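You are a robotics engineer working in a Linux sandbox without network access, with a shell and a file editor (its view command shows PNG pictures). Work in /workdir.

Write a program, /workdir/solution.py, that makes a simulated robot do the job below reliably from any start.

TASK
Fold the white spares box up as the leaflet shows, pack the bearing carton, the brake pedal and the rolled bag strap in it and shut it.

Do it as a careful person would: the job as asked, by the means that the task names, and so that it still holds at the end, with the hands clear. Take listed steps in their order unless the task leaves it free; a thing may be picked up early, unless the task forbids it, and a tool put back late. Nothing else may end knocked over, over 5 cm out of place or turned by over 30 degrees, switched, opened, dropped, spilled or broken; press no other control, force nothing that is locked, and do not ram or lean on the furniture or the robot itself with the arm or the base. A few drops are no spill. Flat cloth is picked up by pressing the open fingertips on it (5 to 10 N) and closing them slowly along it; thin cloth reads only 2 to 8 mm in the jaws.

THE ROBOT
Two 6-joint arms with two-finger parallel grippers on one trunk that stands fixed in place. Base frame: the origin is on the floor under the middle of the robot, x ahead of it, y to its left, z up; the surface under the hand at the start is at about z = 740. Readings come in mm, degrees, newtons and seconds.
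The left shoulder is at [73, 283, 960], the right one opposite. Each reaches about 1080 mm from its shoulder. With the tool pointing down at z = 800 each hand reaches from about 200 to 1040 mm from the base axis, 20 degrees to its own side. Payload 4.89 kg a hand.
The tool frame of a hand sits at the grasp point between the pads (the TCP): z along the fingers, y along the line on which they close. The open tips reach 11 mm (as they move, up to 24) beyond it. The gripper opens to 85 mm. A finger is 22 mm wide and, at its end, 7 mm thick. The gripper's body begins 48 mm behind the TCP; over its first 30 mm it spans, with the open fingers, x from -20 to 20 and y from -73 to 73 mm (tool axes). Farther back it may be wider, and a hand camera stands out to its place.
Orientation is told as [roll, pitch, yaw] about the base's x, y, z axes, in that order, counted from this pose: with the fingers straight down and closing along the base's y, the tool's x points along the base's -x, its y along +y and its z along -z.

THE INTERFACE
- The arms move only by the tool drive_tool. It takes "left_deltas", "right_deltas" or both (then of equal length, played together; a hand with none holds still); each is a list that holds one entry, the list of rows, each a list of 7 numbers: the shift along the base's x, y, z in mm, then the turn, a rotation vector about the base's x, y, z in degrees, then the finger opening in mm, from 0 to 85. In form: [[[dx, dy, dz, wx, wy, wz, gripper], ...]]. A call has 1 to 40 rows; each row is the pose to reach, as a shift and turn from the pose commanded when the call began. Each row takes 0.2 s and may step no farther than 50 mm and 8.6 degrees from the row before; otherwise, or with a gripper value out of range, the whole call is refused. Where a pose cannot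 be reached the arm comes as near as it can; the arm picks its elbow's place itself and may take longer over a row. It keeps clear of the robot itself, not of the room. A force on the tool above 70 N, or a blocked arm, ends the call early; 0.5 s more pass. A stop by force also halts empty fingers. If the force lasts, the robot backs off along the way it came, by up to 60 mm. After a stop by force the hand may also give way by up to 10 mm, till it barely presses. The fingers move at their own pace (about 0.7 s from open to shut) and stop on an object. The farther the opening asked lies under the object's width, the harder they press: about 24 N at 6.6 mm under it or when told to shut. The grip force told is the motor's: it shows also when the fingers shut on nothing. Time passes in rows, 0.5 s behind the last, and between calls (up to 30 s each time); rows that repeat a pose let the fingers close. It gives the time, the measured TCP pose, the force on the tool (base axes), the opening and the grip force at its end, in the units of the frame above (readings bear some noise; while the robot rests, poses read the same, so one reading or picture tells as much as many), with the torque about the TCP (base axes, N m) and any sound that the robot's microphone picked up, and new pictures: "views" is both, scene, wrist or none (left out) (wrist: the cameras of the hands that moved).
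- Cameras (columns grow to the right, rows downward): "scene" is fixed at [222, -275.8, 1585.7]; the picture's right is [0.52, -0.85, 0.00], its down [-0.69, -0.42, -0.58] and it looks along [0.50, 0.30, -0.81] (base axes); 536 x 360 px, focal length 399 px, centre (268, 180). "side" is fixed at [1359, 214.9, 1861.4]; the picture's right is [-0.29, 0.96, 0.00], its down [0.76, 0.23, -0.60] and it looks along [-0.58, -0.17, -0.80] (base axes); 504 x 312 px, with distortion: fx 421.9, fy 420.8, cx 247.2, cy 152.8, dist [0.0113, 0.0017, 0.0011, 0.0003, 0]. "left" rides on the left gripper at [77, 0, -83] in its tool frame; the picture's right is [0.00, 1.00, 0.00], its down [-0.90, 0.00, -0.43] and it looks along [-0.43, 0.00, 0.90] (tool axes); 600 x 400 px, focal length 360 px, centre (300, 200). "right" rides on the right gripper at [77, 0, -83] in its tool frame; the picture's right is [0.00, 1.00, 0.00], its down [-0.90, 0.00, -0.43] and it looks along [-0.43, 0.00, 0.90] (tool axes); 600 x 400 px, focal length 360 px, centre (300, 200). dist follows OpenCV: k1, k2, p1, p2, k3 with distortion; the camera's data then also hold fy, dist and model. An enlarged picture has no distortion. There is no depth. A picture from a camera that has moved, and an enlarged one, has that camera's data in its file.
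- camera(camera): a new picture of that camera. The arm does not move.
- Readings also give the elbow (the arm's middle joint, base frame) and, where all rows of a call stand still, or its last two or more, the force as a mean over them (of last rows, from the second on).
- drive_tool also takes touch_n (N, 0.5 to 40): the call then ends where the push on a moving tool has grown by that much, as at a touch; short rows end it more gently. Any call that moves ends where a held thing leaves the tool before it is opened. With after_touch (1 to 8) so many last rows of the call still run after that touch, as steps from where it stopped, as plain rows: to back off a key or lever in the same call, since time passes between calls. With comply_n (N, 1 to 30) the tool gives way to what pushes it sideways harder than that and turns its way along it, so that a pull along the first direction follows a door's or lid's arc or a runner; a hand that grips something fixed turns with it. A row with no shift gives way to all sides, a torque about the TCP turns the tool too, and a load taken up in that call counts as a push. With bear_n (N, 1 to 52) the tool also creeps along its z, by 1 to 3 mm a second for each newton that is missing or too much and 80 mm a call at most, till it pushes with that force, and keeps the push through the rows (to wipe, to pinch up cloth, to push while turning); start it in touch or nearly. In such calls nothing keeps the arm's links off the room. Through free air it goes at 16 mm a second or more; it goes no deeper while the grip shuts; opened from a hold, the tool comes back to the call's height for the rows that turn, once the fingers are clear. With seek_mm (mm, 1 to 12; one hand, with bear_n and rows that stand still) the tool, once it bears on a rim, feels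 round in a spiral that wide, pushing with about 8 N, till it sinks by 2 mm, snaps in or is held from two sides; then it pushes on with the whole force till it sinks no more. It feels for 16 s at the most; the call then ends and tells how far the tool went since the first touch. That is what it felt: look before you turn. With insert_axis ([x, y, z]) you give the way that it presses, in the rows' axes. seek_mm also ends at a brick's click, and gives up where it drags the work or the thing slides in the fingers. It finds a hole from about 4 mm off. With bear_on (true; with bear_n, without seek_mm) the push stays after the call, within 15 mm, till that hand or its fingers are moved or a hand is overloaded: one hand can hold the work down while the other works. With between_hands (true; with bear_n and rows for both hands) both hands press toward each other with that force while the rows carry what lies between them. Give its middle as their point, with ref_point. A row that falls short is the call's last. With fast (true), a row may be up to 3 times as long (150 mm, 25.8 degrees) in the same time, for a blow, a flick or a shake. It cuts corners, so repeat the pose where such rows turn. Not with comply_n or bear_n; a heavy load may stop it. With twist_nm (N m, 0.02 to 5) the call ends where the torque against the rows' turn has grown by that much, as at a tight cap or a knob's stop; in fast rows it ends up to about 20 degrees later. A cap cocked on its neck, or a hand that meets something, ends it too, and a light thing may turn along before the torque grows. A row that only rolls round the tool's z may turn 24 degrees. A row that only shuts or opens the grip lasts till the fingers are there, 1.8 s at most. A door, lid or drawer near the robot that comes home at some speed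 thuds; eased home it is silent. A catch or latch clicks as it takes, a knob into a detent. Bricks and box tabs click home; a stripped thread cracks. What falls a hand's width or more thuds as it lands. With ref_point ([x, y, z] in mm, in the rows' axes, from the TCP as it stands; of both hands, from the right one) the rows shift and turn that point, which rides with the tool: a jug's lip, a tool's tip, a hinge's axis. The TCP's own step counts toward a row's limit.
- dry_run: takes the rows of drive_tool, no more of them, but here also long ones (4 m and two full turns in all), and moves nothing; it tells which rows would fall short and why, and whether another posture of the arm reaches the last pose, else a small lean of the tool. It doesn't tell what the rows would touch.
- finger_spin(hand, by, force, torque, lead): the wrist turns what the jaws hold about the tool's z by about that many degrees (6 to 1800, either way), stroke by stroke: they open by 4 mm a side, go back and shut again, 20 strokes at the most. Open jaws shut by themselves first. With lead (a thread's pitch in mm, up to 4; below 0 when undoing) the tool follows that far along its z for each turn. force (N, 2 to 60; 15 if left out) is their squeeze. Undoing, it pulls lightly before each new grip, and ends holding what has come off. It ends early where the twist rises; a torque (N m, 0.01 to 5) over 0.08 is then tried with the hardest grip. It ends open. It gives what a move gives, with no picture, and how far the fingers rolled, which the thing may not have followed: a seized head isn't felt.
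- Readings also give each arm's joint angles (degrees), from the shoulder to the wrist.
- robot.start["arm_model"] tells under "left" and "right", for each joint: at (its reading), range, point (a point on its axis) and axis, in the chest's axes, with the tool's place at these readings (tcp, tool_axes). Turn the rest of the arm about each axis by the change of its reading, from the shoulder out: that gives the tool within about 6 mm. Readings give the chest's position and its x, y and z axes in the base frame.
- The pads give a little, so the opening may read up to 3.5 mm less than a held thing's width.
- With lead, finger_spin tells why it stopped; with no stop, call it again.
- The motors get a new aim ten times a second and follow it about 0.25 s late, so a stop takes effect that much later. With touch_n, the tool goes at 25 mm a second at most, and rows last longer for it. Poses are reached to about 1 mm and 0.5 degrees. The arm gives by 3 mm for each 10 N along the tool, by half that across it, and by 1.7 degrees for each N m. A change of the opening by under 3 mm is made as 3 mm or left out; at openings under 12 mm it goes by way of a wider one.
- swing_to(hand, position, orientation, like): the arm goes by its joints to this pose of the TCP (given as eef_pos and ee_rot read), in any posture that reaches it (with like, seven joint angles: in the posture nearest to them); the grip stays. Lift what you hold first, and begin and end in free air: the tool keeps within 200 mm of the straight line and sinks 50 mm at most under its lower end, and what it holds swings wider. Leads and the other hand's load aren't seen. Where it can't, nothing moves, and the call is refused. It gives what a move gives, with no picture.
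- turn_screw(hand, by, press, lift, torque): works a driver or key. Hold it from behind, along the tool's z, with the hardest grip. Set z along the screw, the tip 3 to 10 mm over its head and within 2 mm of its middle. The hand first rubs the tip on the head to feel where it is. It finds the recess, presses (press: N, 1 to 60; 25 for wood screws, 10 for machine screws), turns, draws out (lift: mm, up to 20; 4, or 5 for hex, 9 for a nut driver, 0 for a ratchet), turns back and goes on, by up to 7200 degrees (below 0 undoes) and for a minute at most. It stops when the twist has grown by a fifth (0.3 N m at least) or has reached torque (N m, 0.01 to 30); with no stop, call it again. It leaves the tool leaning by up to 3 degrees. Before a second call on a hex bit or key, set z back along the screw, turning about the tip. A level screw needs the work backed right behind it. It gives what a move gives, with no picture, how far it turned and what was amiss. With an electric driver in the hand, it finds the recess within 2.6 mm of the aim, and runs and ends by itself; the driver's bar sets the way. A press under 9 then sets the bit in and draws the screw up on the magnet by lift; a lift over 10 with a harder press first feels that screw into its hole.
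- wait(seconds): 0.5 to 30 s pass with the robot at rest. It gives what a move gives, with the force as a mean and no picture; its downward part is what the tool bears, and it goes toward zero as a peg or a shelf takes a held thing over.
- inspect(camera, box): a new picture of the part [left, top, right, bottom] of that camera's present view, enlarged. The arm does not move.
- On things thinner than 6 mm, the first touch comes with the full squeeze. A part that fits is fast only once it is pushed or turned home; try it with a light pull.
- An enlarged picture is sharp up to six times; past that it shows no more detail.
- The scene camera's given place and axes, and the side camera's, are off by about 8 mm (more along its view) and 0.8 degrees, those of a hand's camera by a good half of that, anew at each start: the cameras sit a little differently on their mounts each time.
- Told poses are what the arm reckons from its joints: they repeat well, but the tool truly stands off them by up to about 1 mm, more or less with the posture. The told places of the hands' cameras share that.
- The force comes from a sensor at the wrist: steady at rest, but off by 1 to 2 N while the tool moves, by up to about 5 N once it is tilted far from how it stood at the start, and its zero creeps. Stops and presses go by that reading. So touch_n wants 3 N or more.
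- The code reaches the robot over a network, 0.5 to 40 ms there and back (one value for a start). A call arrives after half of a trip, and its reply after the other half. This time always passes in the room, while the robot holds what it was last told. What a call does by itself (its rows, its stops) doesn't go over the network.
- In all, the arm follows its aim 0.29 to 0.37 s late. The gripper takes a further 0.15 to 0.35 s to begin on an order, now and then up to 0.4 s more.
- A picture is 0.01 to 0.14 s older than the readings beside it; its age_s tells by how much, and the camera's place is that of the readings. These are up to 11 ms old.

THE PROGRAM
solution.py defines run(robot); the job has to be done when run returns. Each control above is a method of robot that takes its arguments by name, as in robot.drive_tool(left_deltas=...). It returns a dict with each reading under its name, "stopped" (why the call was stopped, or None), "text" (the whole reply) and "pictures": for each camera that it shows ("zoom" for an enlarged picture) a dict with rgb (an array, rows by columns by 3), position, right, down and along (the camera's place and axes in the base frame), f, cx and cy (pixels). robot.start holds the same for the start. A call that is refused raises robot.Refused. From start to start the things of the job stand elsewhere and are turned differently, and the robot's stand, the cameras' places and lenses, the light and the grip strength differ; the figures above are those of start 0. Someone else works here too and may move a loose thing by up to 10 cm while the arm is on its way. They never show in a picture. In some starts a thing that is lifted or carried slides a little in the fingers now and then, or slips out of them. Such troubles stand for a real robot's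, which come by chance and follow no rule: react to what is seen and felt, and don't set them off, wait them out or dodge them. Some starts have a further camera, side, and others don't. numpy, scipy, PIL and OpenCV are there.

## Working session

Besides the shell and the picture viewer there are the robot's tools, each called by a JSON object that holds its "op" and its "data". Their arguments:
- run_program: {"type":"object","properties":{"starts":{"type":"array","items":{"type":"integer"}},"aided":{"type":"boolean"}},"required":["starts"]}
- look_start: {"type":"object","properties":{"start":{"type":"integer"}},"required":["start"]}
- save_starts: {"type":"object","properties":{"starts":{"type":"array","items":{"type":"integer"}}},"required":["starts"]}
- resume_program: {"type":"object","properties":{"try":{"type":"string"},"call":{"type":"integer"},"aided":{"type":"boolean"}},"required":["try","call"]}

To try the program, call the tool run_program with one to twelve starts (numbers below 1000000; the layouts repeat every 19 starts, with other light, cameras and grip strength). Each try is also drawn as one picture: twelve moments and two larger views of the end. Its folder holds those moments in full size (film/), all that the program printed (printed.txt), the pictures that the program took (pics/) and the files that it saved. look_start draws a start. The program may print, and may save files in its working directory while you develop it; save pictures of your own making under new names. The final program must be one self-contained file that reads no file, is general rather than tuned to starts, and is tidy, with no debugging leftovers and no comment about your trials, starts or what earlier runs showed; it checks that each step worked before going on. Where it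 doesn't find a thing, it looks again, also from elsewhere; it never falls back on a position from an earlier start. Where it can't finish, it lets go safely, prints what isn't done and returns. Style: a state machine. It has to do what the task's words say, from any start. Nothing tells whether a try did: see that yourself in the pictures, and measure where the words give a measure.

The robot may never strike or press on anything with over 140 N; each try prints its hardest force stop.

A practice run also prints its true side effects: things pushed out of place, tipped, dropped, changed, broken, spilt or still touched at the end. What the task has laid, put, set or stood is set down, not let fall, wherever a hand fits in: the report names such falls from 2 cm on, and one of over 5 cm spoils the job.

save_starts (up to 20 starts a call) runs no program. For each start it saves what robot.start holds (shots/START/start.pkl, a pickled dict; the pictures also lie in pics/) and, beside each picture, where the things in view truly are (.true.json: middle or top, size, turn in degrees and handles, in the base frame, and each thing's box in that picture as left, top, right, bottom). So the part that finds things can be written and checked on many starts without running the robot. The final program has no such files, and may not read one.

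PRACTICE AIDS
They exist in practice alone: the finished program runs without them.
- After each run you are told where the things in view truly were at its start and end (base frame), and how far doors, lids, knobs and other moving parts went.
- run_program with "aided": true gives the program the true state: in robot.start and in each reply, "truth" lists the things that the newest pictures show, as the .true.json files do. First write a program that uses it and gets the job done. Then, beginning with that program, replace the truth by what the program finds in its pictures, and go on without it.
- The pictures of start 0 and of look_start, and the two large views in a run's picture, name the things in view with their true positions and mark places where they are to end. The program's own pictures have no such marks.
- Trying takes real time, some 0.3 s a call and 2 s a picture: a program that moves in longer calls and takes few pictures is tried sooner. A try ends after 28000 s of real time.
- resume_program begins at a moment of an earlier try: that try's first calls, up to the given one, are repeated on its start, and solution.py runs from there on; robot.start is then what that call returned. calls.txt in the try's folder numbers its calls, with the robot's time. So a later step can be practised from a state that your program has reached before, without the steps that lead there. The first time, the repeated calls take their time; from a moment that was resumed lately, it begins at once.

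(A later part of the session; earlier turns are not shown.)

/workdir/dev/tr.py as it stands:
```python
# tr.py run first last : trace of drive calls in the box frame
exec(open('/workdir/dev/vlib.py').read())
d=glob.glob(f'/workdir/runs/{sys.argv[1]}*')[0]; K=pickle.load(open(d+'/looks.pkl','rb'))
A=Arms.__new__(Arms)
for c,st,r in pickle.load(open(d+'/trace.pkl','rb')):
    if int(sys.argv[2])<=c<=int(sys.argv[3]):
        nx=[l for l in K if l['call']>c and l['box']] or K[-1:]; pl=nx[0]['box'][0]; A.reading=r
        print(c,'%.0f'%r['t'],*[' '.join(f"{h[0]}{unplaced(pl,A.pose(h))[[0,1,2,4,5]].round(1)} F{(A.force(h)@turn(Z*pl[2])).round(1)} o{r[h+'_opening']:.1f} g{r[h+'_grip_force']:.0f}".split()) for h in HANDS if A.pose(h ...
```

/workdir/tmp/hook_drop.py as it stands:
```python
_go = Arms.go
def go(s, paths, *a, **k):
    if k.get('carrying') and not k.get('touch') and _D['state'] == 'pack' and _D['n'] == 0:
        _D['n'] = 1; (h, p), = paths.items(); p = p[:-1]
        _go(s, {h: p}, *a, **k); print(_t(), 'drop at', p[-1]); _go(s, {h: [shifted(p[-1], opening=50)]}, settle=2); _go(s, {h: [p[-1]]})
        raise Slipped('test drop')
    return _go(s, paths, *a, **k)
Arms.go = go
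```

{"op": "resume_program", "data": {"try": "045_start28", "call": 342, "aided": true}}

```text
start 28: the program ran to its end; ended at 1129 s after 119 calls; force stops 0; side effects: sp pedal was dropped, not set down; picture: runs/053_start28/film.png
truly, at the start (base frame, mm): white spares box middle [667.0, 21.0, 741.0], turned -120.0 degrees; bearing carton middle [401.0, -40.0, 749.0], turned 109.0 degrees; white spares box inside top [669.0, 20.0, 743.0], turned -120.0 degrees; brake pedal middle [677.0, -262.0, 748.0], turned -179.0 degrees; rolled bag strap middle [852.0, 116.0, 749.0], turned -82.0 degrees; white spares box left front ear middle [645.0, 166.0, 741.0], turned to -0.0 degrees (shut 90.0, open 0.0); white spares box left side middle [724.0, 120.0, 741.0], turned to 0.0 degrees (shut 90.0, open 0.0); white spares box left back ear middle [801.0, 76.0, 741.0], turned to 0.0 degrees (shut 90.0, open 0.0); white spares box wall top middle [568.0, 79.0, 741.0], turned to -0.0 degrees (shut 90.0, open 0.0); white spares box right back ear middle [687.0, -122.0, 741.0], turned to 0.0 degrees (shut 90.0, open 0.0); white spares box front wall middle [590.0, 66.0, 741.0], turned to -0.0 degrees (shut 90.0, open 0.0); white spares box inner wall middle [546.0, 92.0, 741.0], turned to -0.0 degrees (shut 90.0, open 0.0); white spares box right side middle [610.0, -78.0, 741.0], turned to 0.0 degrees (shut 90.0, open 0.0); white spares box right lid wing middle [768.0, -157.0, 742.0], turned to 0.0 degrees (shut 90.0, open 0.0); white spares box right front ear middle [531.0, -32.0, 741.0], turned to -0.0 degrees (shut 90.0, open 0.0); box leaflet middle [931.0, -244.0, 873.0], turned -137.0 degrees
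truly, at the end (base frame, mm): white spares box middle [561.0, 1.0, 741.0], turned -56.0 degrees; bearing carton middle [603.0, -232.0, 749.0], turned 125.0 degrees; white spares box inside top [563.0, 2.0, 743.0], turned -56.0 degrees; brake pedal middle [559.0, -17.0, 760.0], turned -152.0 degrees; rolled bag strap middle [724.0, -112.0, 749.0], turned -78.0 degrees; white spares box wall top middle [509.0, -34.0, 787.0], turned to 86.6 degrees (shut 90.0, open 0.0); white spares box right lid wing middle [723.0, 8.0, 826.0], turned to 96.1 degrees (shut 90.0, open 0.0); white spares box lid middle [683.0, 83.0, 812.0], turned to -0.1 degrees (shut 90.0, open 0.0); white spares box right back ear middle [653.0, -17.0, 764.0], turned to 84.9 degrees (shut 90.0, open 0.0); white spares box inner wall middle [512.0, -32.0, 765.0], turned to 92.5 degrees (shut 90.0, open 0.0); white spares box right side middle [613.0, -75.0, 764.0], turned to 89.0 degrees (shut 90.0, open 0.0); white spares box back wall middle [630.0, 48.0, 757.0], turned to 41.5 degrees (shut 90.0, open 0.0); white spares box front wall middle [506.0, -36.0, 764.0], turned to 89.4 degrees (shut 90.0, open 0.0); white spares box lid flap middle [720.0, 109.0, 871.0], turned to 50.7 degrees (shut 90.0, open 0.0); white spares box left lid wing middle [628.0, 148.0, 826.0], turned to 98.5 degrees (shut 90.0, open 0.0); white spares box left back ear middle [578.0, 92.0, 764.0], turned to 86.0 degrees (shut 90.0, open 0.0)
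truly, parts that move: white spares box left front ear turns from 90 (shut) to 0 (open) degrees: -0 at the start, -0 to -0 on the way, -0 at the end; white spares box left side turns from 90 (shut) to 0 (open) degrees: 0 at the start, 0 to 90 on the way, 90 at the end; white spares box left back ear turns from 90 (shut) to 0 (open) degrees: 0 at the start, 0 to 86 on the way, 86 at the end; white spares box wall top turns from 90 (shut) to 0 (open) degrees: -0 at the start, -0 to 86.6 on the way, 86.6 at the end; white spares box right back ear turns from 90 (shut) to 0 (open) degrees: 0 at the start, 0 to 84.9 on the way, 84.9 at the end; white spares box front wall turns from 90 (shut) to 0 (open) degrees: -0 at the start, -0 to 89.4 on the way, 89.4 at the end; white spares box inner wall turns from 90 (shut) to 0 (open) degrees: -0 at the start, -0 to 92.5 on the way, 92.5 at the end; white spares box right side turns from 90 (shut) to 0 (open) degrees: 0 at the start, 0 to 89 on the way, 89 at the end
[354 861] Trouble while packing the spares: test drop.
[461 1129] Not done: packing the spares and all that follows.
```

```bash
cd /workdir; grep -v "loc#" runs/053_start28/log.txt | head -40 | cut -c1-170;  python3 dev/tr.py 053 372 400 | cut -c1-120
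```

```text
resumed /workdir/runs/045_start28/states.pkl pack
[348 846] sight brake pedal True [281.9 -54.4] true [280.  -55.4   8. ] 0 yaw+1
[351 853] grasp ok
[354 861] DROP brake pedal 6 [ 85.3 -13.5  60.4 259.7]
[354 861] take r brake pedal [ 679. -263.  743.  180.    0.    0.] -> [568.   2. 746. 214.] now [ 678.9 -263.     0. ] TROUBLE
Trouble while packing the spares: test drop.
[369 883] sight brake pedal False [284.3 -50.3] true [ 74.7 -11.2  20. ] 90 yaw+28
[369 883] sight bearing carton True [219.3 -94. ] true [216.4 -96.2   9. ] 0 yaw+89
[369 883] sight rolled bag strap True [186.6  72.1] true [183.8  71.1   9. ] 0 yaw-83
[371 892] ===== recover -> None cpu4
[374 897] on_edge#6 brake pedal True 0.41 0.65 0.44 [ 74.7 -10.9] ('true', array([ 73.3, -12.7,  20. ]), 90)
[378 908] draw_over True
[379 909] ===== lay_flat -> lay_flat cpu1
[383 915] on_edge#7 brake pedal True 0.41 0.70 0.51 [ 43.5 -11.8] ('true', array([ 41.9, -12.7,  20. ]), 90)
[388 930] draw_over True
[389 931] ===== lay_flat -> lay_flat cpu1
[393 939] on_edge#8 brake pedal True 0.39 0.82 0.79 [ 13.5 -13.9] ('true', array([ 11.6, -14.2,  20. ]), 90)
[398 956] draw_over True
[399 957] ===== lay_flat -> lay_flat cpu1
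[403 967] on_edge#9 brake pedal True 0.41 0.79 0.78 [ 12.9 -14.1] ('true', array([ 11.5, -12.6,  20. ]), 90)
[408 984] draw_over True
[409 985] ===== lay_flat -> lay_flat cpu1
[413 995] on_edge#10 brake pedal True 0.41 0.83 0.78 [ 13.4 -13.7] ('true', array([ 11.8, -14.2,  20. ]), 90)
[418 1012] draw_over True
[419 1013] ===== lay_flat -> lay_flat cpu1
[423 1024] on_edge#11 brake pedal True 0.40 0.81 0.78 [ 13.2 -13.1] ('true', array([ 12.3, -13.4,  20. ]), 90)
[428 1040] draw_over True
[429 1041] ===== lay_flat -> lay_flat cpu1
[433 1052] on_edge#12 brake pedal True 0.41 0.81 0.78 [ 13.3 -12.5] ('true', array([ 12.5, -13.5,  20. ]), 90)
[438 1068] draw_over True
[439 1070] ===== lay_flat -> lay_flat cpu1
[443 1080] on_edge#13 brake pedal True 0.40 0.81 0.78 [ 13.1 -12.9] ('true', array([ 12.2, -13.1,  20. ]), 90)
[448 1096] draw_over True
[449 1098] ===== lay_flat -> lay_flat cpu1
[453 1108] on_edge#14 brake pedal True 0.39 0.79 0.79 [ 12.6 -14.4] ('true', array([ 11.9, -13.3,  20. ]), 90)
[458 1125] draw_over True
[459 1126] ===== lay_flat -> lay_flat cpu1
Not done: packing the spares and all that follows.
372 896  fl51 fw89 iw92 ls90 lw98 rs89 rw96 wt87
375 901 r[ 74.7 -10.9 80. 0.1 -0. ] F[ 1.2 1.5 -0.3] o0.0 g29  bw42 fl51 fw89 iw92 ls90 rs89 rw96 wt87
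376 904 r[ 75.3 -10.9 38.1 0.1 -0. ] F[1. 1.5 0.6] o0.0 g29 stopped in row 13 (right hand) bw42 fw89 iw92 ls90 lw98 rs89
377 907 r[ 43.7 -10.6 38.1 -0.2 -0.1] F[3.5 1.5 6.2] o0.0 g29  bw42 fw89 iw92 ls90 lw98 rs89 rw96 wt87
378 908 r[ 42.9 -11.4 78.6 0.1 -0. ] F[ 1. 1.1 -0.5] o0.0 g29  bw42 fw89 iw92 ls90 lw98 rs89 rw96 wt87
380 910 r[ 42.9 -11.1 79.1 0.1 -0. ] F[ 0.8 1. -0.8] o0.0 g29  bw42 fw89 iw92 ls90 lw98 rs89 rw96 wt87
381 914  fl51 fw89 iw92 ls90 lw98 rs89 rw96 wt87
384 919  fl51 ls90 lw98 wt87
385 923 l[ 43.1 -12.1 79.5 -0.1 -0.1] F[0.3 0.1 0.5] o0.0 g26  bw42 fw89 iw92 ls90 lw98 rs89 rw96 wt87
386 926 l[ 43.2 -11.9 37.9 0. -0.1] F[ 0.4 -0. 1.5] o0.0 g26 stopped in row 13 (left hand): bw42 fw89 iw92 ls90 lw98 rs8
387 929 l[ 13. -12.2 37.8 -0.4 -0.1] F[ 3.1 -0.3 5.9] o0.0 g26  bw42 fw89 iw92 ls90 lw98 rs89 rw96 wt87
388 930 l[ 11.2 -12.5 78.5 -0.1 -0.1] F[ 0.8 0.2 -0.3] o0.0 g26  bw42 fw89 iw92 ls90 lw98 rs89 rw96 wt87
390 935  fl51 ls90 lw98 wt87
391 938  fl51 fw89 iw92 ls90 lw98 rs89 rw96 wt87
394 943  fl51 ls90 lw98 wt87
395 949 l[ 14.2 -14.4 79.9 0.2 -0. ] F[0.3 0.1 0.5] o0.0 g26  bw42 fw89 iw92 ls90 lw98 rs89 rw96 wt87
396 952 l[ 14.3 -14.2 39.2 0.1 0.2] F[ 0.2 -0. 1.8] o0.0 g26 stopped in row 13 (left hand): bw42 fw89 iw92 ls90 lw98 rs8
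397 955 l[13.3 17.9 36.4 0.1 0.1] F[ 1. -0.7 -0.1] o0.0 g26  bw42 fw89 iw92 ls90 lw98 rs89 rw96 wt87
398 956 l[14.4 17.9 79. 0.1 0.1] F[ 0.6 -0.3 0.1] o0.0 g26  bw42 fw89 iw92 ls90 lw98 rs89 rw96 wt87
400 963  fl51 ls90 lw98 wt87
```

```bash
cd /workdir && ls && wc -l src/* && cat dev/build.sh && cat dev/hook_drop.py
```

```text
dev
pics
runs
shots
solution.py
src
start0
tmp
  188 src/p1_basics.py
  121 src/p2_box.py
  188 src/p3_vision.py
  172 src/p4_table.py
  106 src/p5_arms.py
  253 src/p6_paths.py
  294 src/p7_worker.py
  516 src/p8_job.py
 1838 total
#!/bin/bash
# build.sh clean | build.sh [verbose(0/1)] [stop_at] [attempts] [resume-from dir]
cd /workdir; cat src/p*.py > solution.py
if [ "$1" != clean ]; then
  printf '\n_VERBOSE=%s; _STOP_AT="%s"; MOST_ATTEMPTS=%s; _FROM="%s"; _SPLIT="%s".split()\n' "${1:-1}" "$2" "${3:-MOST_ATTEMPTS}" "$4" "$SPLIT" >> solution.py; cat dev/overlay.py >> solution.py
fi
python3 -c "
import ast;ast.parse(open('solution.py').read());exec(open('solution.py').read())"; wc -l solution.py

# drops the carried spare where it is _DROPS[name] mm inside the tray's outline
_go = Arms.go
_take = Job.take
def take(s, hand, spare, *a):
    _D['job'], _D['spare'] = s, spare
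    return _take(s, hand, spare, *a)
Job.take = take
def go(s, paths, *a, **k):
    if k.get('carrying') and not k.get('touch') and _D['state'] == 'pack' and _DROPS[_D['spare'].name[0:2]]:
        (h, p), = paths.items(); rows = [r[h] for r in in_rows({h: [s.aims[h], *p]}, 2, 7)]
        depth = [(vec(SIDE_X, WALL_Y - 3) - np.abs(seen_from(_D['job'].box.place, q[:3])[:2])).min() for q in rows]
        if depth[0] < -20:
            d = _DROPS[_D['spare'].name[0:2]].pop(0); i = int(np.argmax(np.array(depth) > d))
            _go(s, {h: rows[:i:8] + [rows[i]]}, *a, **k); _go(s, {h: [shifted(rows[i], opening=s.opening(h) + 8)]}, settle=2); _go(s, {h: [rows[i]]}, settle=2)
            print(_t(), 'DROP', _D['spare'].name, d, unplaced(_D['job'].box.place, rows[i])[:4])
            raise Slipped('test drop')
    return _go(s, paths, *a, **k)
Arms.go = go
_sight = Job.sight
def sight(s, spare, views, radius=np.inf):
    r = _sight(s, spare, views, radius); t = _D['truth'].get(spare.name)
    if s.site is not None and t: print(_t(), 'sight', spare.name, r, seen_from(s.box.place, put(s.spares[spare], np.zeros(3)))[:2], 'true', seen_from(s.box.place, vec(*t['centre'])), t.get('tilt'), 'yaw%+.0f' % wrap(t['yaw'] - s.spares[spare][2], 180))
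    return r
Job.sight = sight
_soe = Job.sight_on_edge
def soe(s, spare, view):
    sc = [max(x[0] for x in spare_sightings(view, spare, s.whites[view.hand], CARD, s.spares[spare], t)) for t in (LYING, *ON_EDGE)]
    r = _soe(s, spare, view); t = _D['truth'].get(spare.name)
    print(_t(), 'on_edge#%d' % (len(_D['looks']) - 1), spare.name, r, *['%.2f' % x for x in sc], seen_from(s.box.place, put(s.spares[spare], np.zeros(3)))[:2], t and ('true', seen_from(s.box.place, vec(*t['centre'])), t.get('tilt')))
    return r
Job.sight_on_edge = soe
_after('draw_over', lambda s, r, sp: f'{r}')
```

```bash
cd /workdir && cat src/p8_job*
```

```text
# ---------------------------------------------------------------- the job

EARS = {sign: {f"{side} back ear": 1, f"{side} front ear": -1} for sign, side in SIDE_NAME.items()}
FLAT_FRONT = {"front wall": 0, "wall top": 0, "inner wall": 0,
              "left side": 86, "right side": 86, "left front ear": 79, "right front ear": 79}
CREASED_FRONT = {**FLAT_FRONT, "wall top": 19}
RAISED_FRONT = {**FLAT_FRONT, "front wall": 46, "wall top": 30}
CURLED_FRONT = {**FLAT_FRONT, "front wall": 51, "wall top": 54, "inner wall": 32}
SPRUNG_FRONT = {**FLAT_FRONT, "front wall": 53, "wall top": 57, "inner wall": 62}
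OPEN_LID = {"back wall": 42, "lid": 0, "flap": 53,
            "left wing": 98, "right wing": 98, "left back ear": 80, "right back ear": 80}
SPRUNG_LID = {**OPEN_LID, "back wall": 52, "lid": 52}
LOCKED_FRONT, LOCKED_LID = dict.fromkeys(FLAT_FRONT, LOCKED), dict.fromkeys(OPEN_LID, LOCKED)
INSIDE = vec(78, 48)
ON_BASE = holding(0, 35, 90)
ABOVE_FRONT = pose((0, -235, 170), 360)
BEFORE_FRONT = pose((0, -160, 90), 360, -90, 45, 36)
SIDE_STANDS, EAR_STANDS, WING_STANDS = 86, 62, 89


def in_zone(zone, place):
    return map_value(np.float32(zone), put(place, np.zeros(3))) > 0.5


class Job(Worker):
    """The steps of the job. Each checks its own result and returns the name of the next."""

    def survey(self):
        """Finds the blank, the spares and the free table, and trues up the hand cameras on the blank."""
        views = [view for number in range(len(OVERVIEWS)) for view in self.overview(number)]
        for view in views:
            self.box = search_box(view, Box((680, 50, 0)), 280, np.arange(-235, 125, 4))
            self.box = fit_box([view], self.box, reaches=(16, 10, 6, 4, 3))
            if evidence(view, self.box, 3)[0].sum() > 280:
                break
        else:
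            raise Trouble("the flat box was not found")
        self.whites = {hand: card_colour([view for view in views if view.hand == hand], self.box) for hand in HANDS}
        self.find_spares([spare for spare in SPARES if not self.sight(spare, views)])
        self.table = Table(views, self.box, self.spares)
        for hand in HANDS:
            self.rest(OTHER[hand])
            views += self.calibrate(hand, [view for view in views if view.hand == hand])
        self.rest(*HANDS)
        for spare in SPARES:
            self.sight(spare, views, 30)
        self.table = Table(views, self.box, self.spares)
        self.site = choose_site(self.table)
        return "first_side"

    def calibrate(self, hand, earlier):
        """Fits a camera's mount to views of the blank from all round, and returns the new views."""
        views, middle = [], put(self.box.place, BLANK_MIDDLE)
        for camera, height in ((90, 300), (150, 380), (210, 260), (270, 300))[::1 if hand == "left" else -1]:
            poses = (viewing(middle, height + extra, camera + swing, tilt)
                     for extra, swing, tilt in itertools.product((0, 80, 160), (0, 25, -25), (22, 32, 12)))
            for q in poses:
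                if margin(self.table, hand, [q]) > 10 and margin(self.table, hand, self.way(hand, q)) > 5:
                    self.travel(hand, q)
                    views.append(self.look(hand))
                    break
        self.box = fit_box(earlier + views, self.box, mounts=[self.mounts[hand]], reaches=(16, 10, 6, 4, 3, 2))
        if len(views) < 2 or min(support(view, self.box) for view in views) < FOUND:
            raise Trouble(f"the {hand} camera's views of the blank do not agree")
        self.whites[hand] = card_colour(views, self.box)
        return views

    def clear(self, zone):
        """Parks the spares that lie in a zone and are not packed."""
        for _ in SPARES:
            in_the_way = [spare for spare in SPARES if in_zone(zone, self.spares[spare]) and not self.packed(spare)]
            if in_the_way and not any(self.park(spare, zone) for spare in in_the_way):
                raise Trouble(f"there is no way to move the {in_the_way[0].name}")
        self.rest(*HANDS)

    def swept(self, places):
        """The part of the table that the blank covers at these places."""
        outline = Box((0, 0, 0)).points("corners") - Z * TABLE_Z
        return np.any([footprint(put(place, outline), 50) for place in places], 0)

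    def first_side(self):
        """Folds one side where the blank lies, so that there is a wall to slide it by."""
        options = []
        for sign in [sign for sign in SIDES if self.box.folds[SIDES[sign].name] > 25] or SIDES:
            fold, slide = plan_first_side(self.table, self.box.place, sign), plan_slide(self.table, self.box.place, self.site, sign)
            options.append((min(fold[0], slide[0]), sign, fold, slide))
        room, sign, fold, slide = max(options, key=lambda option: option[0])
        if room < 0:
            return "drag"
        _, worker, camera, hold = fold
        self.clear(self.swept(slide[3]) | footprint(put(self.box.place, WORK_AREA), 60))
        self.hold(OTHER[worker], hold)
        self.fold(worker, SIDES[sign], camera, 165, 35, 30, SIDE_STANDS, EARS[sign])
        self.rest(*HANDS)
        return "slide"

    def drag(self):
        """Draws a blank that lies too awkwardly for any fold toward the site, under one fingertip."""
        shift = put(self.site, BLANK_MIDDLE) - put(self.box.place, BLANK_MIDDLE)
        shift *= min(1, 80 / max(1, length(shift)))
        self.clear(self.swept([self.box.place, self.box.place + shift]))
        holds = [(hand, holding(0, 50, local_camera(hand, self.box.place, toward - self.box.place[2]), lean))
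                 for hand in HANDS for toward in (150, 210) for lean in (0, HOLD_LEAN)]
        hand, q = max(holds, key=lambda hold: min(30, margin(self.table, hold[0], [placed(self.box.place, hold[1])])))
        self.hold(hand, q, press=4)
        self.arms.go({hand: [shifted(self.arms.aims[hand], shift)]}, 8)
        self.box = self.box.but(place=self.box.place + shift)
        self.rest(hand)
        self.find_box()
        self.rest(*HANDS)
        return "first_side"

    def slide(self):
        """Slides the blank by its standing side to where both arms reach it well."""
        sign = max(SIDES, key=lambda sign: self.box.folds[SIDES[sign].name])
        room, hand, camera, places = plan_slide(self.table, self.box.place, self.site, sign)
        if room < -8:
            raise Trouble("there is no room to slide the blank")
        self.clear(self.swept(places))
        grip = on_side(sign, camera, 44)
        self.approach(hand, grip)
        self.pinch(hand, grip)
        error = self.box.place - places[0]
        places = [place + error * share for place, share in zip(places, np.linspace(1, 0, len(places)))]
        self.arms.go({hand: [placed(place, shifted(grip, opening=0)) for place in places]}, 15, 4)
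        self.box = self.box.but(place=self.site)
        self.move(hand, [grip], settle=2)
        self.approach(hand, grip, height=220)
        if not self.at_site():
            raise Trouble("the blank did not follow the hand")
        self.clear(footprint(put(self.site, self.work_area), 50))
        return "second_side"

    def at_site(self):
        return np.all(np.abs(self.box.place - self.site) < (20, 20, 6))

    def hold_for_side(self, sign):
        """Holds the base for work on a side, and returns the hand that is free for it."""
        worker = SIDE_NAME[sign]
        self.rest(worker)
        self.hold(OTHER[worker], holding(-25 * sign, 0, 270 - 90 * sign))
        return worker

    def second_side(self):
        sign = min(SIDES, key=lambda sign: self.box.folds[SIDES[sign].name])
        self.fold(self.hold_for_side(sign), SIDES[sign], 270, 165, 35, 30, SIDE_STANDS, EARS[sign])
        self.rest(*HANDS)
        return "ears"

    def ears(self):
        for sign in SIDES:
            hand, camera = self.hold_for_side(sign), 270 + 90 * sign
            above = pose((sign * SIDE_X, 0, 0), camera)
            for extra in (0, 8, 16):
                self.approach(hand, above, dict.fromkeys(EARS[sign], (-55, 100)), 170)
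                ears = {name: end for name, end in EARS[sign].items() if self.box.folds[name] < EAR_STANDS}
                if not ears:
                    break
                for name, end in ears.items():
                    self.turn_ear(hand, sign, end, camera, self.box.folds[name] - 14, 155 + extra)
                    self.box = self.box.but({name: 79})
            else:
                raise Trouble("an ear does not stay folded")
        self.rest(*HANDS)
        return "crease_top"

    def turn_ear(self, hand, sign, end, camera, start, top):
        q = behind_ear(sign, end, camera, start)
        self.move(hand, [at_height(q, 80), q], 40)
        self.move(hand, [behind_ear(sign, end, camera, angle) for angle in np.linspace(start, top, 19)], settle=1)
        back = [behind_ear(sign, end, camera, angle) for angle in np.linspace(top, 65, 7)]
        self.move(hand, back + [at_height(back[-1], 80)], 20)

    def crease_top(self):
        """Breaks in the crease of the wall top; else all the bending would go to the inner wall's, close by."""
        for preload in (7, 8, 10, 12):
            self.locate("right", ABOVE_FRONT, shapes=(FLAT_FRONT, CREASED_FRONT))
            if self.box.folds["wall top"] > 13:
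                return "raise_front"
            self.hold("left", holding(0, -77, 90))
            self.approach("right", TOP_OF_FRONT.at_edge(360, TOP_OF_FRONT.depth + 7))
            self.lift_edge("right", TOP_OF_FRONT, 360, 65, 18, preload)
            self.move("right", [pose((0, -185, 90), 360), ABOVE_FRONT], 20)
            self.box = self.box.but(CREASED_FRONT)
            self.hold_for_front()
        raise Trouble("the wall top does not stay creased")

    def hold_for_front(self):
        if length(self.here("left")[:3] - ON_BASE[:3]) > 30:
            self.hold("left", ON_BASE, press=14)

    def raise_front(self):
        """Slips the lower finger under the inner wall's raised edge and lifts."""
        self.hold_for_front()
        start, held_at = scooping(0, 110, 45), self.box.place
        arc = [scooping(angle, 83 - angle / 8, 45 - 0.3 * max(0, angle - 30)) for angle in range(10, 111, 10)]
        back = [scooping(*stop) for stop in ((80, 73, 30), (60, 76, 35), (45, 85, 40), (42, 112, 45))]
        self.move("right", [BEFORE_FRONT, standing(start, 35)])
        self.move("right", [standing(start, 1), standing(scooping(0, 86, 45), 1)], 8)
        self.move("right", arc, 6)
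        self.arms.wait(5)
        self.move("right", back, 12)
        self.move("right", [BEFORE_FRONT])
        self.box = self.box.but(RAISED_FRONT)
        self.locate("right", ABOVE_FRONT, shapes=(RAISED_FRONT, CREASED_FRONT))
        self.box = self.box.but(place=held_at)
        return "roll_front" if self.box.folds["front wall"] > 25 else "crease_top"

    def roll_front(self):
        """Rolls the wall top and the inner wall over the ears."""
        self.hold_for_front()
        self.move("right", [BEFORE_FRONT])
        if self.box.folds["inner wall"] < 20:
            self.move("right", [pushing(38, 108), pushing(40, 95), pushing(50, 78)], 12)
            self.move("right", [pushing(angle, 78) for angle in range(60, 91, 10)], 6)
            first = [rolling(80, 45, 3, 32, 44), rolling(78, 70, 3, 28, 30)]
        else:  # it is curled from an earlier attempt, so only the front wall can be pushed
            self.move("right", [scooping(30, 80, 50, 76), scooping(35, 44, 50, 76)], 12)
            first = [scooping(angle, 30, 55, 70) for angle in (50, 65, 78)]
        self.move("right", first + [rolling(76, 90, 3, 24, 25), rolling(76, 105, 3, 22, 22),
                                    rolling(89, 95, 5, 22, 21), rolling(89, 96, 20, 25, 19)], 3)
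        self.move("right", [rolling(90, 98, 40, 31, 15), rolling(90, 98, 56, 38, 11)], 2, 3)
        self.arms.wait(15)
        self.box = self.box.but(CURLED_FRONT)
        self.lock_front()
        return "check_front"

    def lock_front(self):
        """Pinches the inner wall against the front wall and pushes it down until its tabs click into their slots."""
        def astride_wall(height, opening=0):
            return pose((0, -EAR_Y, height), 360, opening=opening)

        self.arms.clicks = 0
        self.move("right", [astride_wall(14)], 2, 3, settle=4)
        for height in (18, 22, 26, 30):
            if self.arms.opening("right") > 11:
                self.move("right", [astride_wall(height)], 2, settle=2)
        if not 6 < self.arms.opening("right") <= 11:
            raise Trouble("the inner wall did not swing in")
        for path in ((0,), (26, 0), (30, -4)):
            if self.arms.clicks < 2:
                self.move("right", [astride_wall(height) for height in path], 1.5, settle=2)
        self.move("right", [astride_wall(10)], 3)
        self.move("right", [astride_wall(10, 36)], settle=2)

    def check_front(self):
        """The front wall stays upright only if the inner wall's tabs sit in their slots."""
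        self.look_from_left((LOCKED_FRONT, SPRUNG_FRONT, CURLED_FRONT, RAISED_FRONT, CREASED_FRONT, FLAT_FRONT))
        if self.box.folds["front wall"] == LOCKED:
            return "seat_front"
        return "roll_front" if self.box.folds["front wall"] > 25 else "crease_top"

    def look_from_left(self, shapes, creases=()):
        """Looks at the whole box aslant, which shows how high its parts stand."""
        self.rise("right")
        self.rest(*HANDS)
        view = self.locate("left", viewing(vec(-50, 20, 0), 270, 180, 38), creases, shapes)
        self.rest("left")
        return view

    def seat_front(self):
        """Presses on the wall top, so that the tabs go all the way down."""
        top = pose((0, -62, WALL_HEIGHT + CARD), 360)
        self.travel("right", placed(self.box.place, at_height(top, 80)))
        self.move("right", [shifted(top, Z * 6)], settle=1)
        free = self.force("right")
        self.move("right", [shifted(top, -Z * 10)], 2, settle=2)
        if (self.force("right") - free)[2] < 10:
            raise Trouble("the wall top is not under the fingers")
        self.rise("right")
        return "gather"

    def gather(self):
        """Brings the spares that lie behind the lid or far off beside the tray, while the lid is still flat."""
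        self.work_area = LID_AREA
        for spare in SPARES:
            self.bring_near(spare)
        self.rest("left")
        return "back_wall"

    def handy(self, spare):
        return handiness(self.site, put(self.spares[spare], np.zeros(3))) > 0

    def bring_near(self, spare):
        if not self.handy(spare):
            self.park(spare, handiness(self.site, MAP_POINTS) < 10)

    def back_wall(self):
        """Creases the back wall by tipping the tray up while the lid is held flat."""
        self.hold("right", holding(30, 186, 360))
        self.box.lying = "back wall"
        for top in (93, 100, 100):
            tilt = self.look_at_tray()
            if tilt > 34:
                return "wings_and_flap"
            self.pinch("left", on_tray(tilt, 36))
            self.move("left", [on_tray(angle, 0) for angle in np.linspace(tilt, top, 24)])
            self.arms.wait(15)
            self.move("left", [on_tray(angle, 0) for angle in np.linspace(top, 47, 12)])
            self.box = self.box.but({"back wall": 45})
            self.move("left", [on_tray(47, 36)], settle=2)
        raise Trouble("the back wall does not stay folded")

    def look_at_tray(self):
        """Brings the left hand above the left side and returns how far the tray is tipped."""
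        above = pose(on_tray(self.box.folds["back wall"], 0)[:3], 90, opening=36)
        self.approach("left", above, {"back wall": (0, 70)}, 170)
        return self.box.folds["back wall"]

    def wings_and_flap(self):
        """With the box lying on its lid: the wings are bent to stand, the flap only so far that it will spring."""
        if self.here("right")[2] > 20:
            self.hold("right", holding(30, 186, 360))
        self.fold("left", WINGS[-1], 270, 168, 29, 25, WING_STANDS)
        self.fold("left", FLAP, 180, 104, 27, 0, 42)
        self.rest(*HANDS)
        self.hold("left", holding(-30, 186, 180))
        self.fold("right", WINGS[1], 270, 168, 29, 25, WING_STANDS)
        self.rest("right")
        return "stand_up"

    def stand_up(self):
        """Tips the tray back onto its base, which raises the lid."""
        if self.box.lying != "base":
            tilt = self.look_at_tray()
            self.pinch("left", on_tray(tilt, 36))
            self.move("left", [on_tray(angle, 0) for angle in np.linspace(tilt, 0, 13)])
            self.box.lying = "base"
            self.move("left", [on_tray(0, 36)], settle=2)
        self.look_inside()
        return "pack"

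    def look_inside(self):
        self.rest("left")
        return self.approach("right", pose((0, -10, 0), 270, opening=85), {"back wall": (25, 70)}, 230)

    def packed(self, spare):
        corners = seen_from(self.box.place, put(self.spares[spare], spare.solid))
        return self.box.folds["front wall"] == LOCKED and np.all(np.abs(corners[:, :2] - (0, 2)) < INSIDE + 1)

    def pack(self):
        self.look_inside()
        for _ in range(3 * len(SPARES)):
            waiting = [spare for spare in SPARES if spare in self.unsettled or not self.packed(spare)]
            waiting.sort(key=lambda spare: (-self.floor(self.spares[spare]), not self.handy(spare)))
            if waiting and not any(self.pack_one(spare) for spare in waiting):
                raise Trouble(f"there is no way to move the {waiting[0].name}")
        view = self.look_inside()
        for spare in SPARES:
            if not (self.sight(spare, [view], 30) and self.packed(spare)):
                raise Trouble(f"the {spare.name} is not in the box")
        return "shut"

    def pack_one(self, spare):
        """Carries a spare into the box or, if no hand can take it there, elsewhere. Says whether it got on."""
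        goals = self.free_places(spare)
        if not self.floor(self.spares[spare]):
            if not goals:
                self.unsettled.update(filter(self.packed, SPARES))
                return True
            self.bring_near(spare)
        if self.carry(spare, goals, CARD, (0, 15)):
            return True
        if self.packed(spare):
            self.unsettled.discard(spare)
            return True
        return self.park(spare, False)

    def free_places(self, spare):
        """Places in the box at which a spare keeps clear of the walls and the others, beginning at its own slot."""
        others = [seen_from(self.box.place, put(place, other.solid))
                  for other, place in self.spares.items() if other is not spare]
        places = []
        for shift in sorted(range(-108, 109, 3), key=abs):
            slot = spare.slot + shift * X
            own = put(slot, spare.solid) - Z * TABLE_Z
            gaps = [max(*(own.min(0) - other.max(0)), *(other.min(0) - own.max(0))) for other in others]
            if min(gaps) > 4 and np.abs(own[:, 0]).max() < INSIDE[0] - 1:
                places.append(vec(*put(self.box.place, slot * (1, 1, 0))[:2], self.box.place[2] + slot[2]))
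        return places

    def lay_flat(self):
        """A spare that has slipped onto a wall may stand on edge beside it, where it cannot be grasped."""
        view = self.look_inside()
        for spare in self.unsettled:
            if self.sight_on_edge(spare, view) and self.draw_over(spare):
                return "lay_flat"
            self.sight(spare, [view], 90)
        return "pack"

    def draw_over(self, spare):
        """Sets the fingertips on a spare and draws its top away from the nearest wall. Says whether it stood high."""
        middle = seen_from(self.box.place, put(self.spares[spare], Z * (spare.height + 10)))
        beyond = np.abs(middle[:2]) - (SIDE_X, WALL_Y - CARD)
        away = (X, Y)[beyond.argmax()] * np.sign(middle * beyond.max())
        pokes = [(hand, pose(middle, local_camera(hand, self.box.place, bearing(sign * away))))
                 for hand in HANDS for sign in (1, -1)]
        hand, q = max(pokes, key=lambda poke: margin(self.table, poke[0], [placed(self.box.place, poke[1])]))
        self.rest(OTHER[hand])
        self.travel(hand, placed(self.box.place, at_height(q, 80)))
        stood_high = self.move(hand, [q], 4, touch=3)
        if stood_high:
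            top = self.here(hand)
            self.move(hand, [shifted(top, -Z), shifted(top, 32 * away - 3 * Z)], 3)
        self.rise(hand)
        return stood_high

    def shut(self):
        """The left hand brings the lid over; the right one folds the flap in behind the front wall and presses."""
        self.approach("right", pose((0, -40, 0), 360), {"back wall": (25, 95), "lid": (0, 60)}, 200)
        wall, lid = self.box.folds["back wall"], self.box.folds["back wall"] + self.box.folds["lid"]
        self.hold("right", holding(0, -62, 270, 35, WALL_HEIGHT + CARD), press=8)
        start = behind_lid(wall, lid, 123)
        self.travel("left", placed(self.box.place, shifted(start, -25 * spoke(lid + 90))))
        self.move("left", [behind_lid(*angles) for angles in np.linspace((wall - 2, lid - 2), (90, max(lid, 90)), 11)], 10)
        over = [behind_lid(90, angle, 105 - 0.6 * (angle - 90)) for angle in np.linspace(max(lid, 90), 150, 13)]
        self.move("left", over[:-2], 10)
        self.box = self.box.but({"back wall": 52, "lid": 28})
        self.move("right", [shifted(self.here("right"), Z * 12), pose((0, -130, 70), 270, -90, 35), pose((0, -130, 130), 360, -90, 15, 48)])
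        self.move("left", over[-2:], 10)
        self.move("right", [shifted(tucking(27, 55), Z * 30), tucking(27, 55)], 12)
        self.move("left", [shifted(self.here("left"), (0, 10, 15)), behind_box(85, 70), behind_box(85, 36), behind_box(67.5, 36)], 10)
        tuck = [tucking(*angles) for angles in ((26, 70), (25, 90), (23, 108), (16, 106), (11.5, 103))]
        self.lower_lid(tuck + [on_lid(ajar) for ajar in (11.5, 6, 1)])
        self.move("left", [behind_box(85, 36)])
        return "check_shut"

    def lower_lid(self, path):
        free = self.force("right")
        for q in path:
            self.move("right", [q], 3, 3, settle=1)
            if length(self.force("right") - free) > 16:
                raise Trouble("the lid does not go down freely")
        self.box = self.box.but(LOCKED_LID)
        self.arms.wait(10)
        self.rise("right", 100)

    def check_shut(self):
        self.arms.wait(10)
        view = self.look_from_left((LOCKED_LID, SPRUNG_LID, OPEN_LID), {"back wall": (39, 90), "lid": (0, 96)})
        if any(self.sight(spare, [view], 30) for spare in SPARES):
            self.box = self.box.but(SPRUNG_LID)
        ajar = 180 - self.box.folds["back wall"] - self.box.folds["lid"]
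        return "done" if ajar < 6 else "press_lid" if ajar < 25 else "shut"

    def press_lid(self):
        """Presses home a lid whose flap is tucked in but part way."""
        self.travel("right", placed(self.box.place, at_height(on_lid(12), HOVER)))
        self.lower_lid([on_lid(ajar) for ajar in (25, 18, 12, 6, 1)])
        return "check_shut"

    def recover(self):
        """After trouble: lets go, and finds the box and the spares anew."""
        self.let_go()
        if self.site is not None:
            self.rest(*HANDS)
            self.find_box()
            views = self.overview(0)
            for spare in SPARES:
                self.sight(spare, views)
            self.rest(*HANDS)
            sides_up = min(self.box.folds[side.name] for side in SIDES.values()) > 70
            if sides_up and self.box.lying == "base" and self.box.folds["lid"] < 15 and not self.at_site():
                self.slide()
            if sides_up and self.box.folds["right wing"] < WING_STANDS:
                self.clear(footprint(put(self.box.place, self.work_area), 35))


STILL_TO_DO = {
    "survey": "finding the box and the spares",
    "first_side": "folding the sides",
    "drag": "folding the sides",
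    "slide": "folding the second side",
    "second_side": "folding the second side",
    "ears": "folding the ears",
    "crease_top": "folding the front wall",
    "raise_front": "folding the front wall",
    "roll_front": "folding the front wall",
    "check_front": "folding the front wall",
    "seat_front": "folding the front wall",
    "gather": "bringing the spares near",
    "back_wall": "folding the back wall",
    "wings_and_flap": "folding the lid's wings and flap",
    "stand_up": "standing the box on its base",
    "pack": "packing the spares",
    "lay_flat": "packing the spares",
    "shut": "shutting the lid",
    "press_lid": "shutting the lid",
    "check_shut": "shutting the lid",
}
AFTER_TROUBLE = {**dict.fromkeys(("crease_top", "raise_front", "roll_front", "seat_front"), "check_front"),
                 "pack": "lay_flat", "shut": "check_shut", "press_lid": "check_shut"}
MOST_ATTEMPTS = 8


def run(robot):
    job, state = Job(robot), "survey"
    attempts, troubled = dict.fromkeys(STILL_TO_DO, 0), False
    while state != "done" and attempts[state] < MOST_ATTEMPTS:
        attempts[state] += 1
        try:
            if troubled:
                job.recover()
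            state, troubled = getattr(job, state)(), False
        except (Trouble, robot.Refused) as trouble:
            print(f"Trouble while {STILL_TO_DO[state]}: {trouble}.")
            state, troubled = AFTER_TROUBLE.get(state, state), True
    if state == "done":
        print("The box is folded, packed and shut.")
        return
    try:
        job.let_go()
    except (Trouble, robot.Refused) as trouble:
        print(f"Trouble while letting go: {trouble}.")
    print(f"Not done: {STILL_TO_DO[state]} and all that follows.")
```

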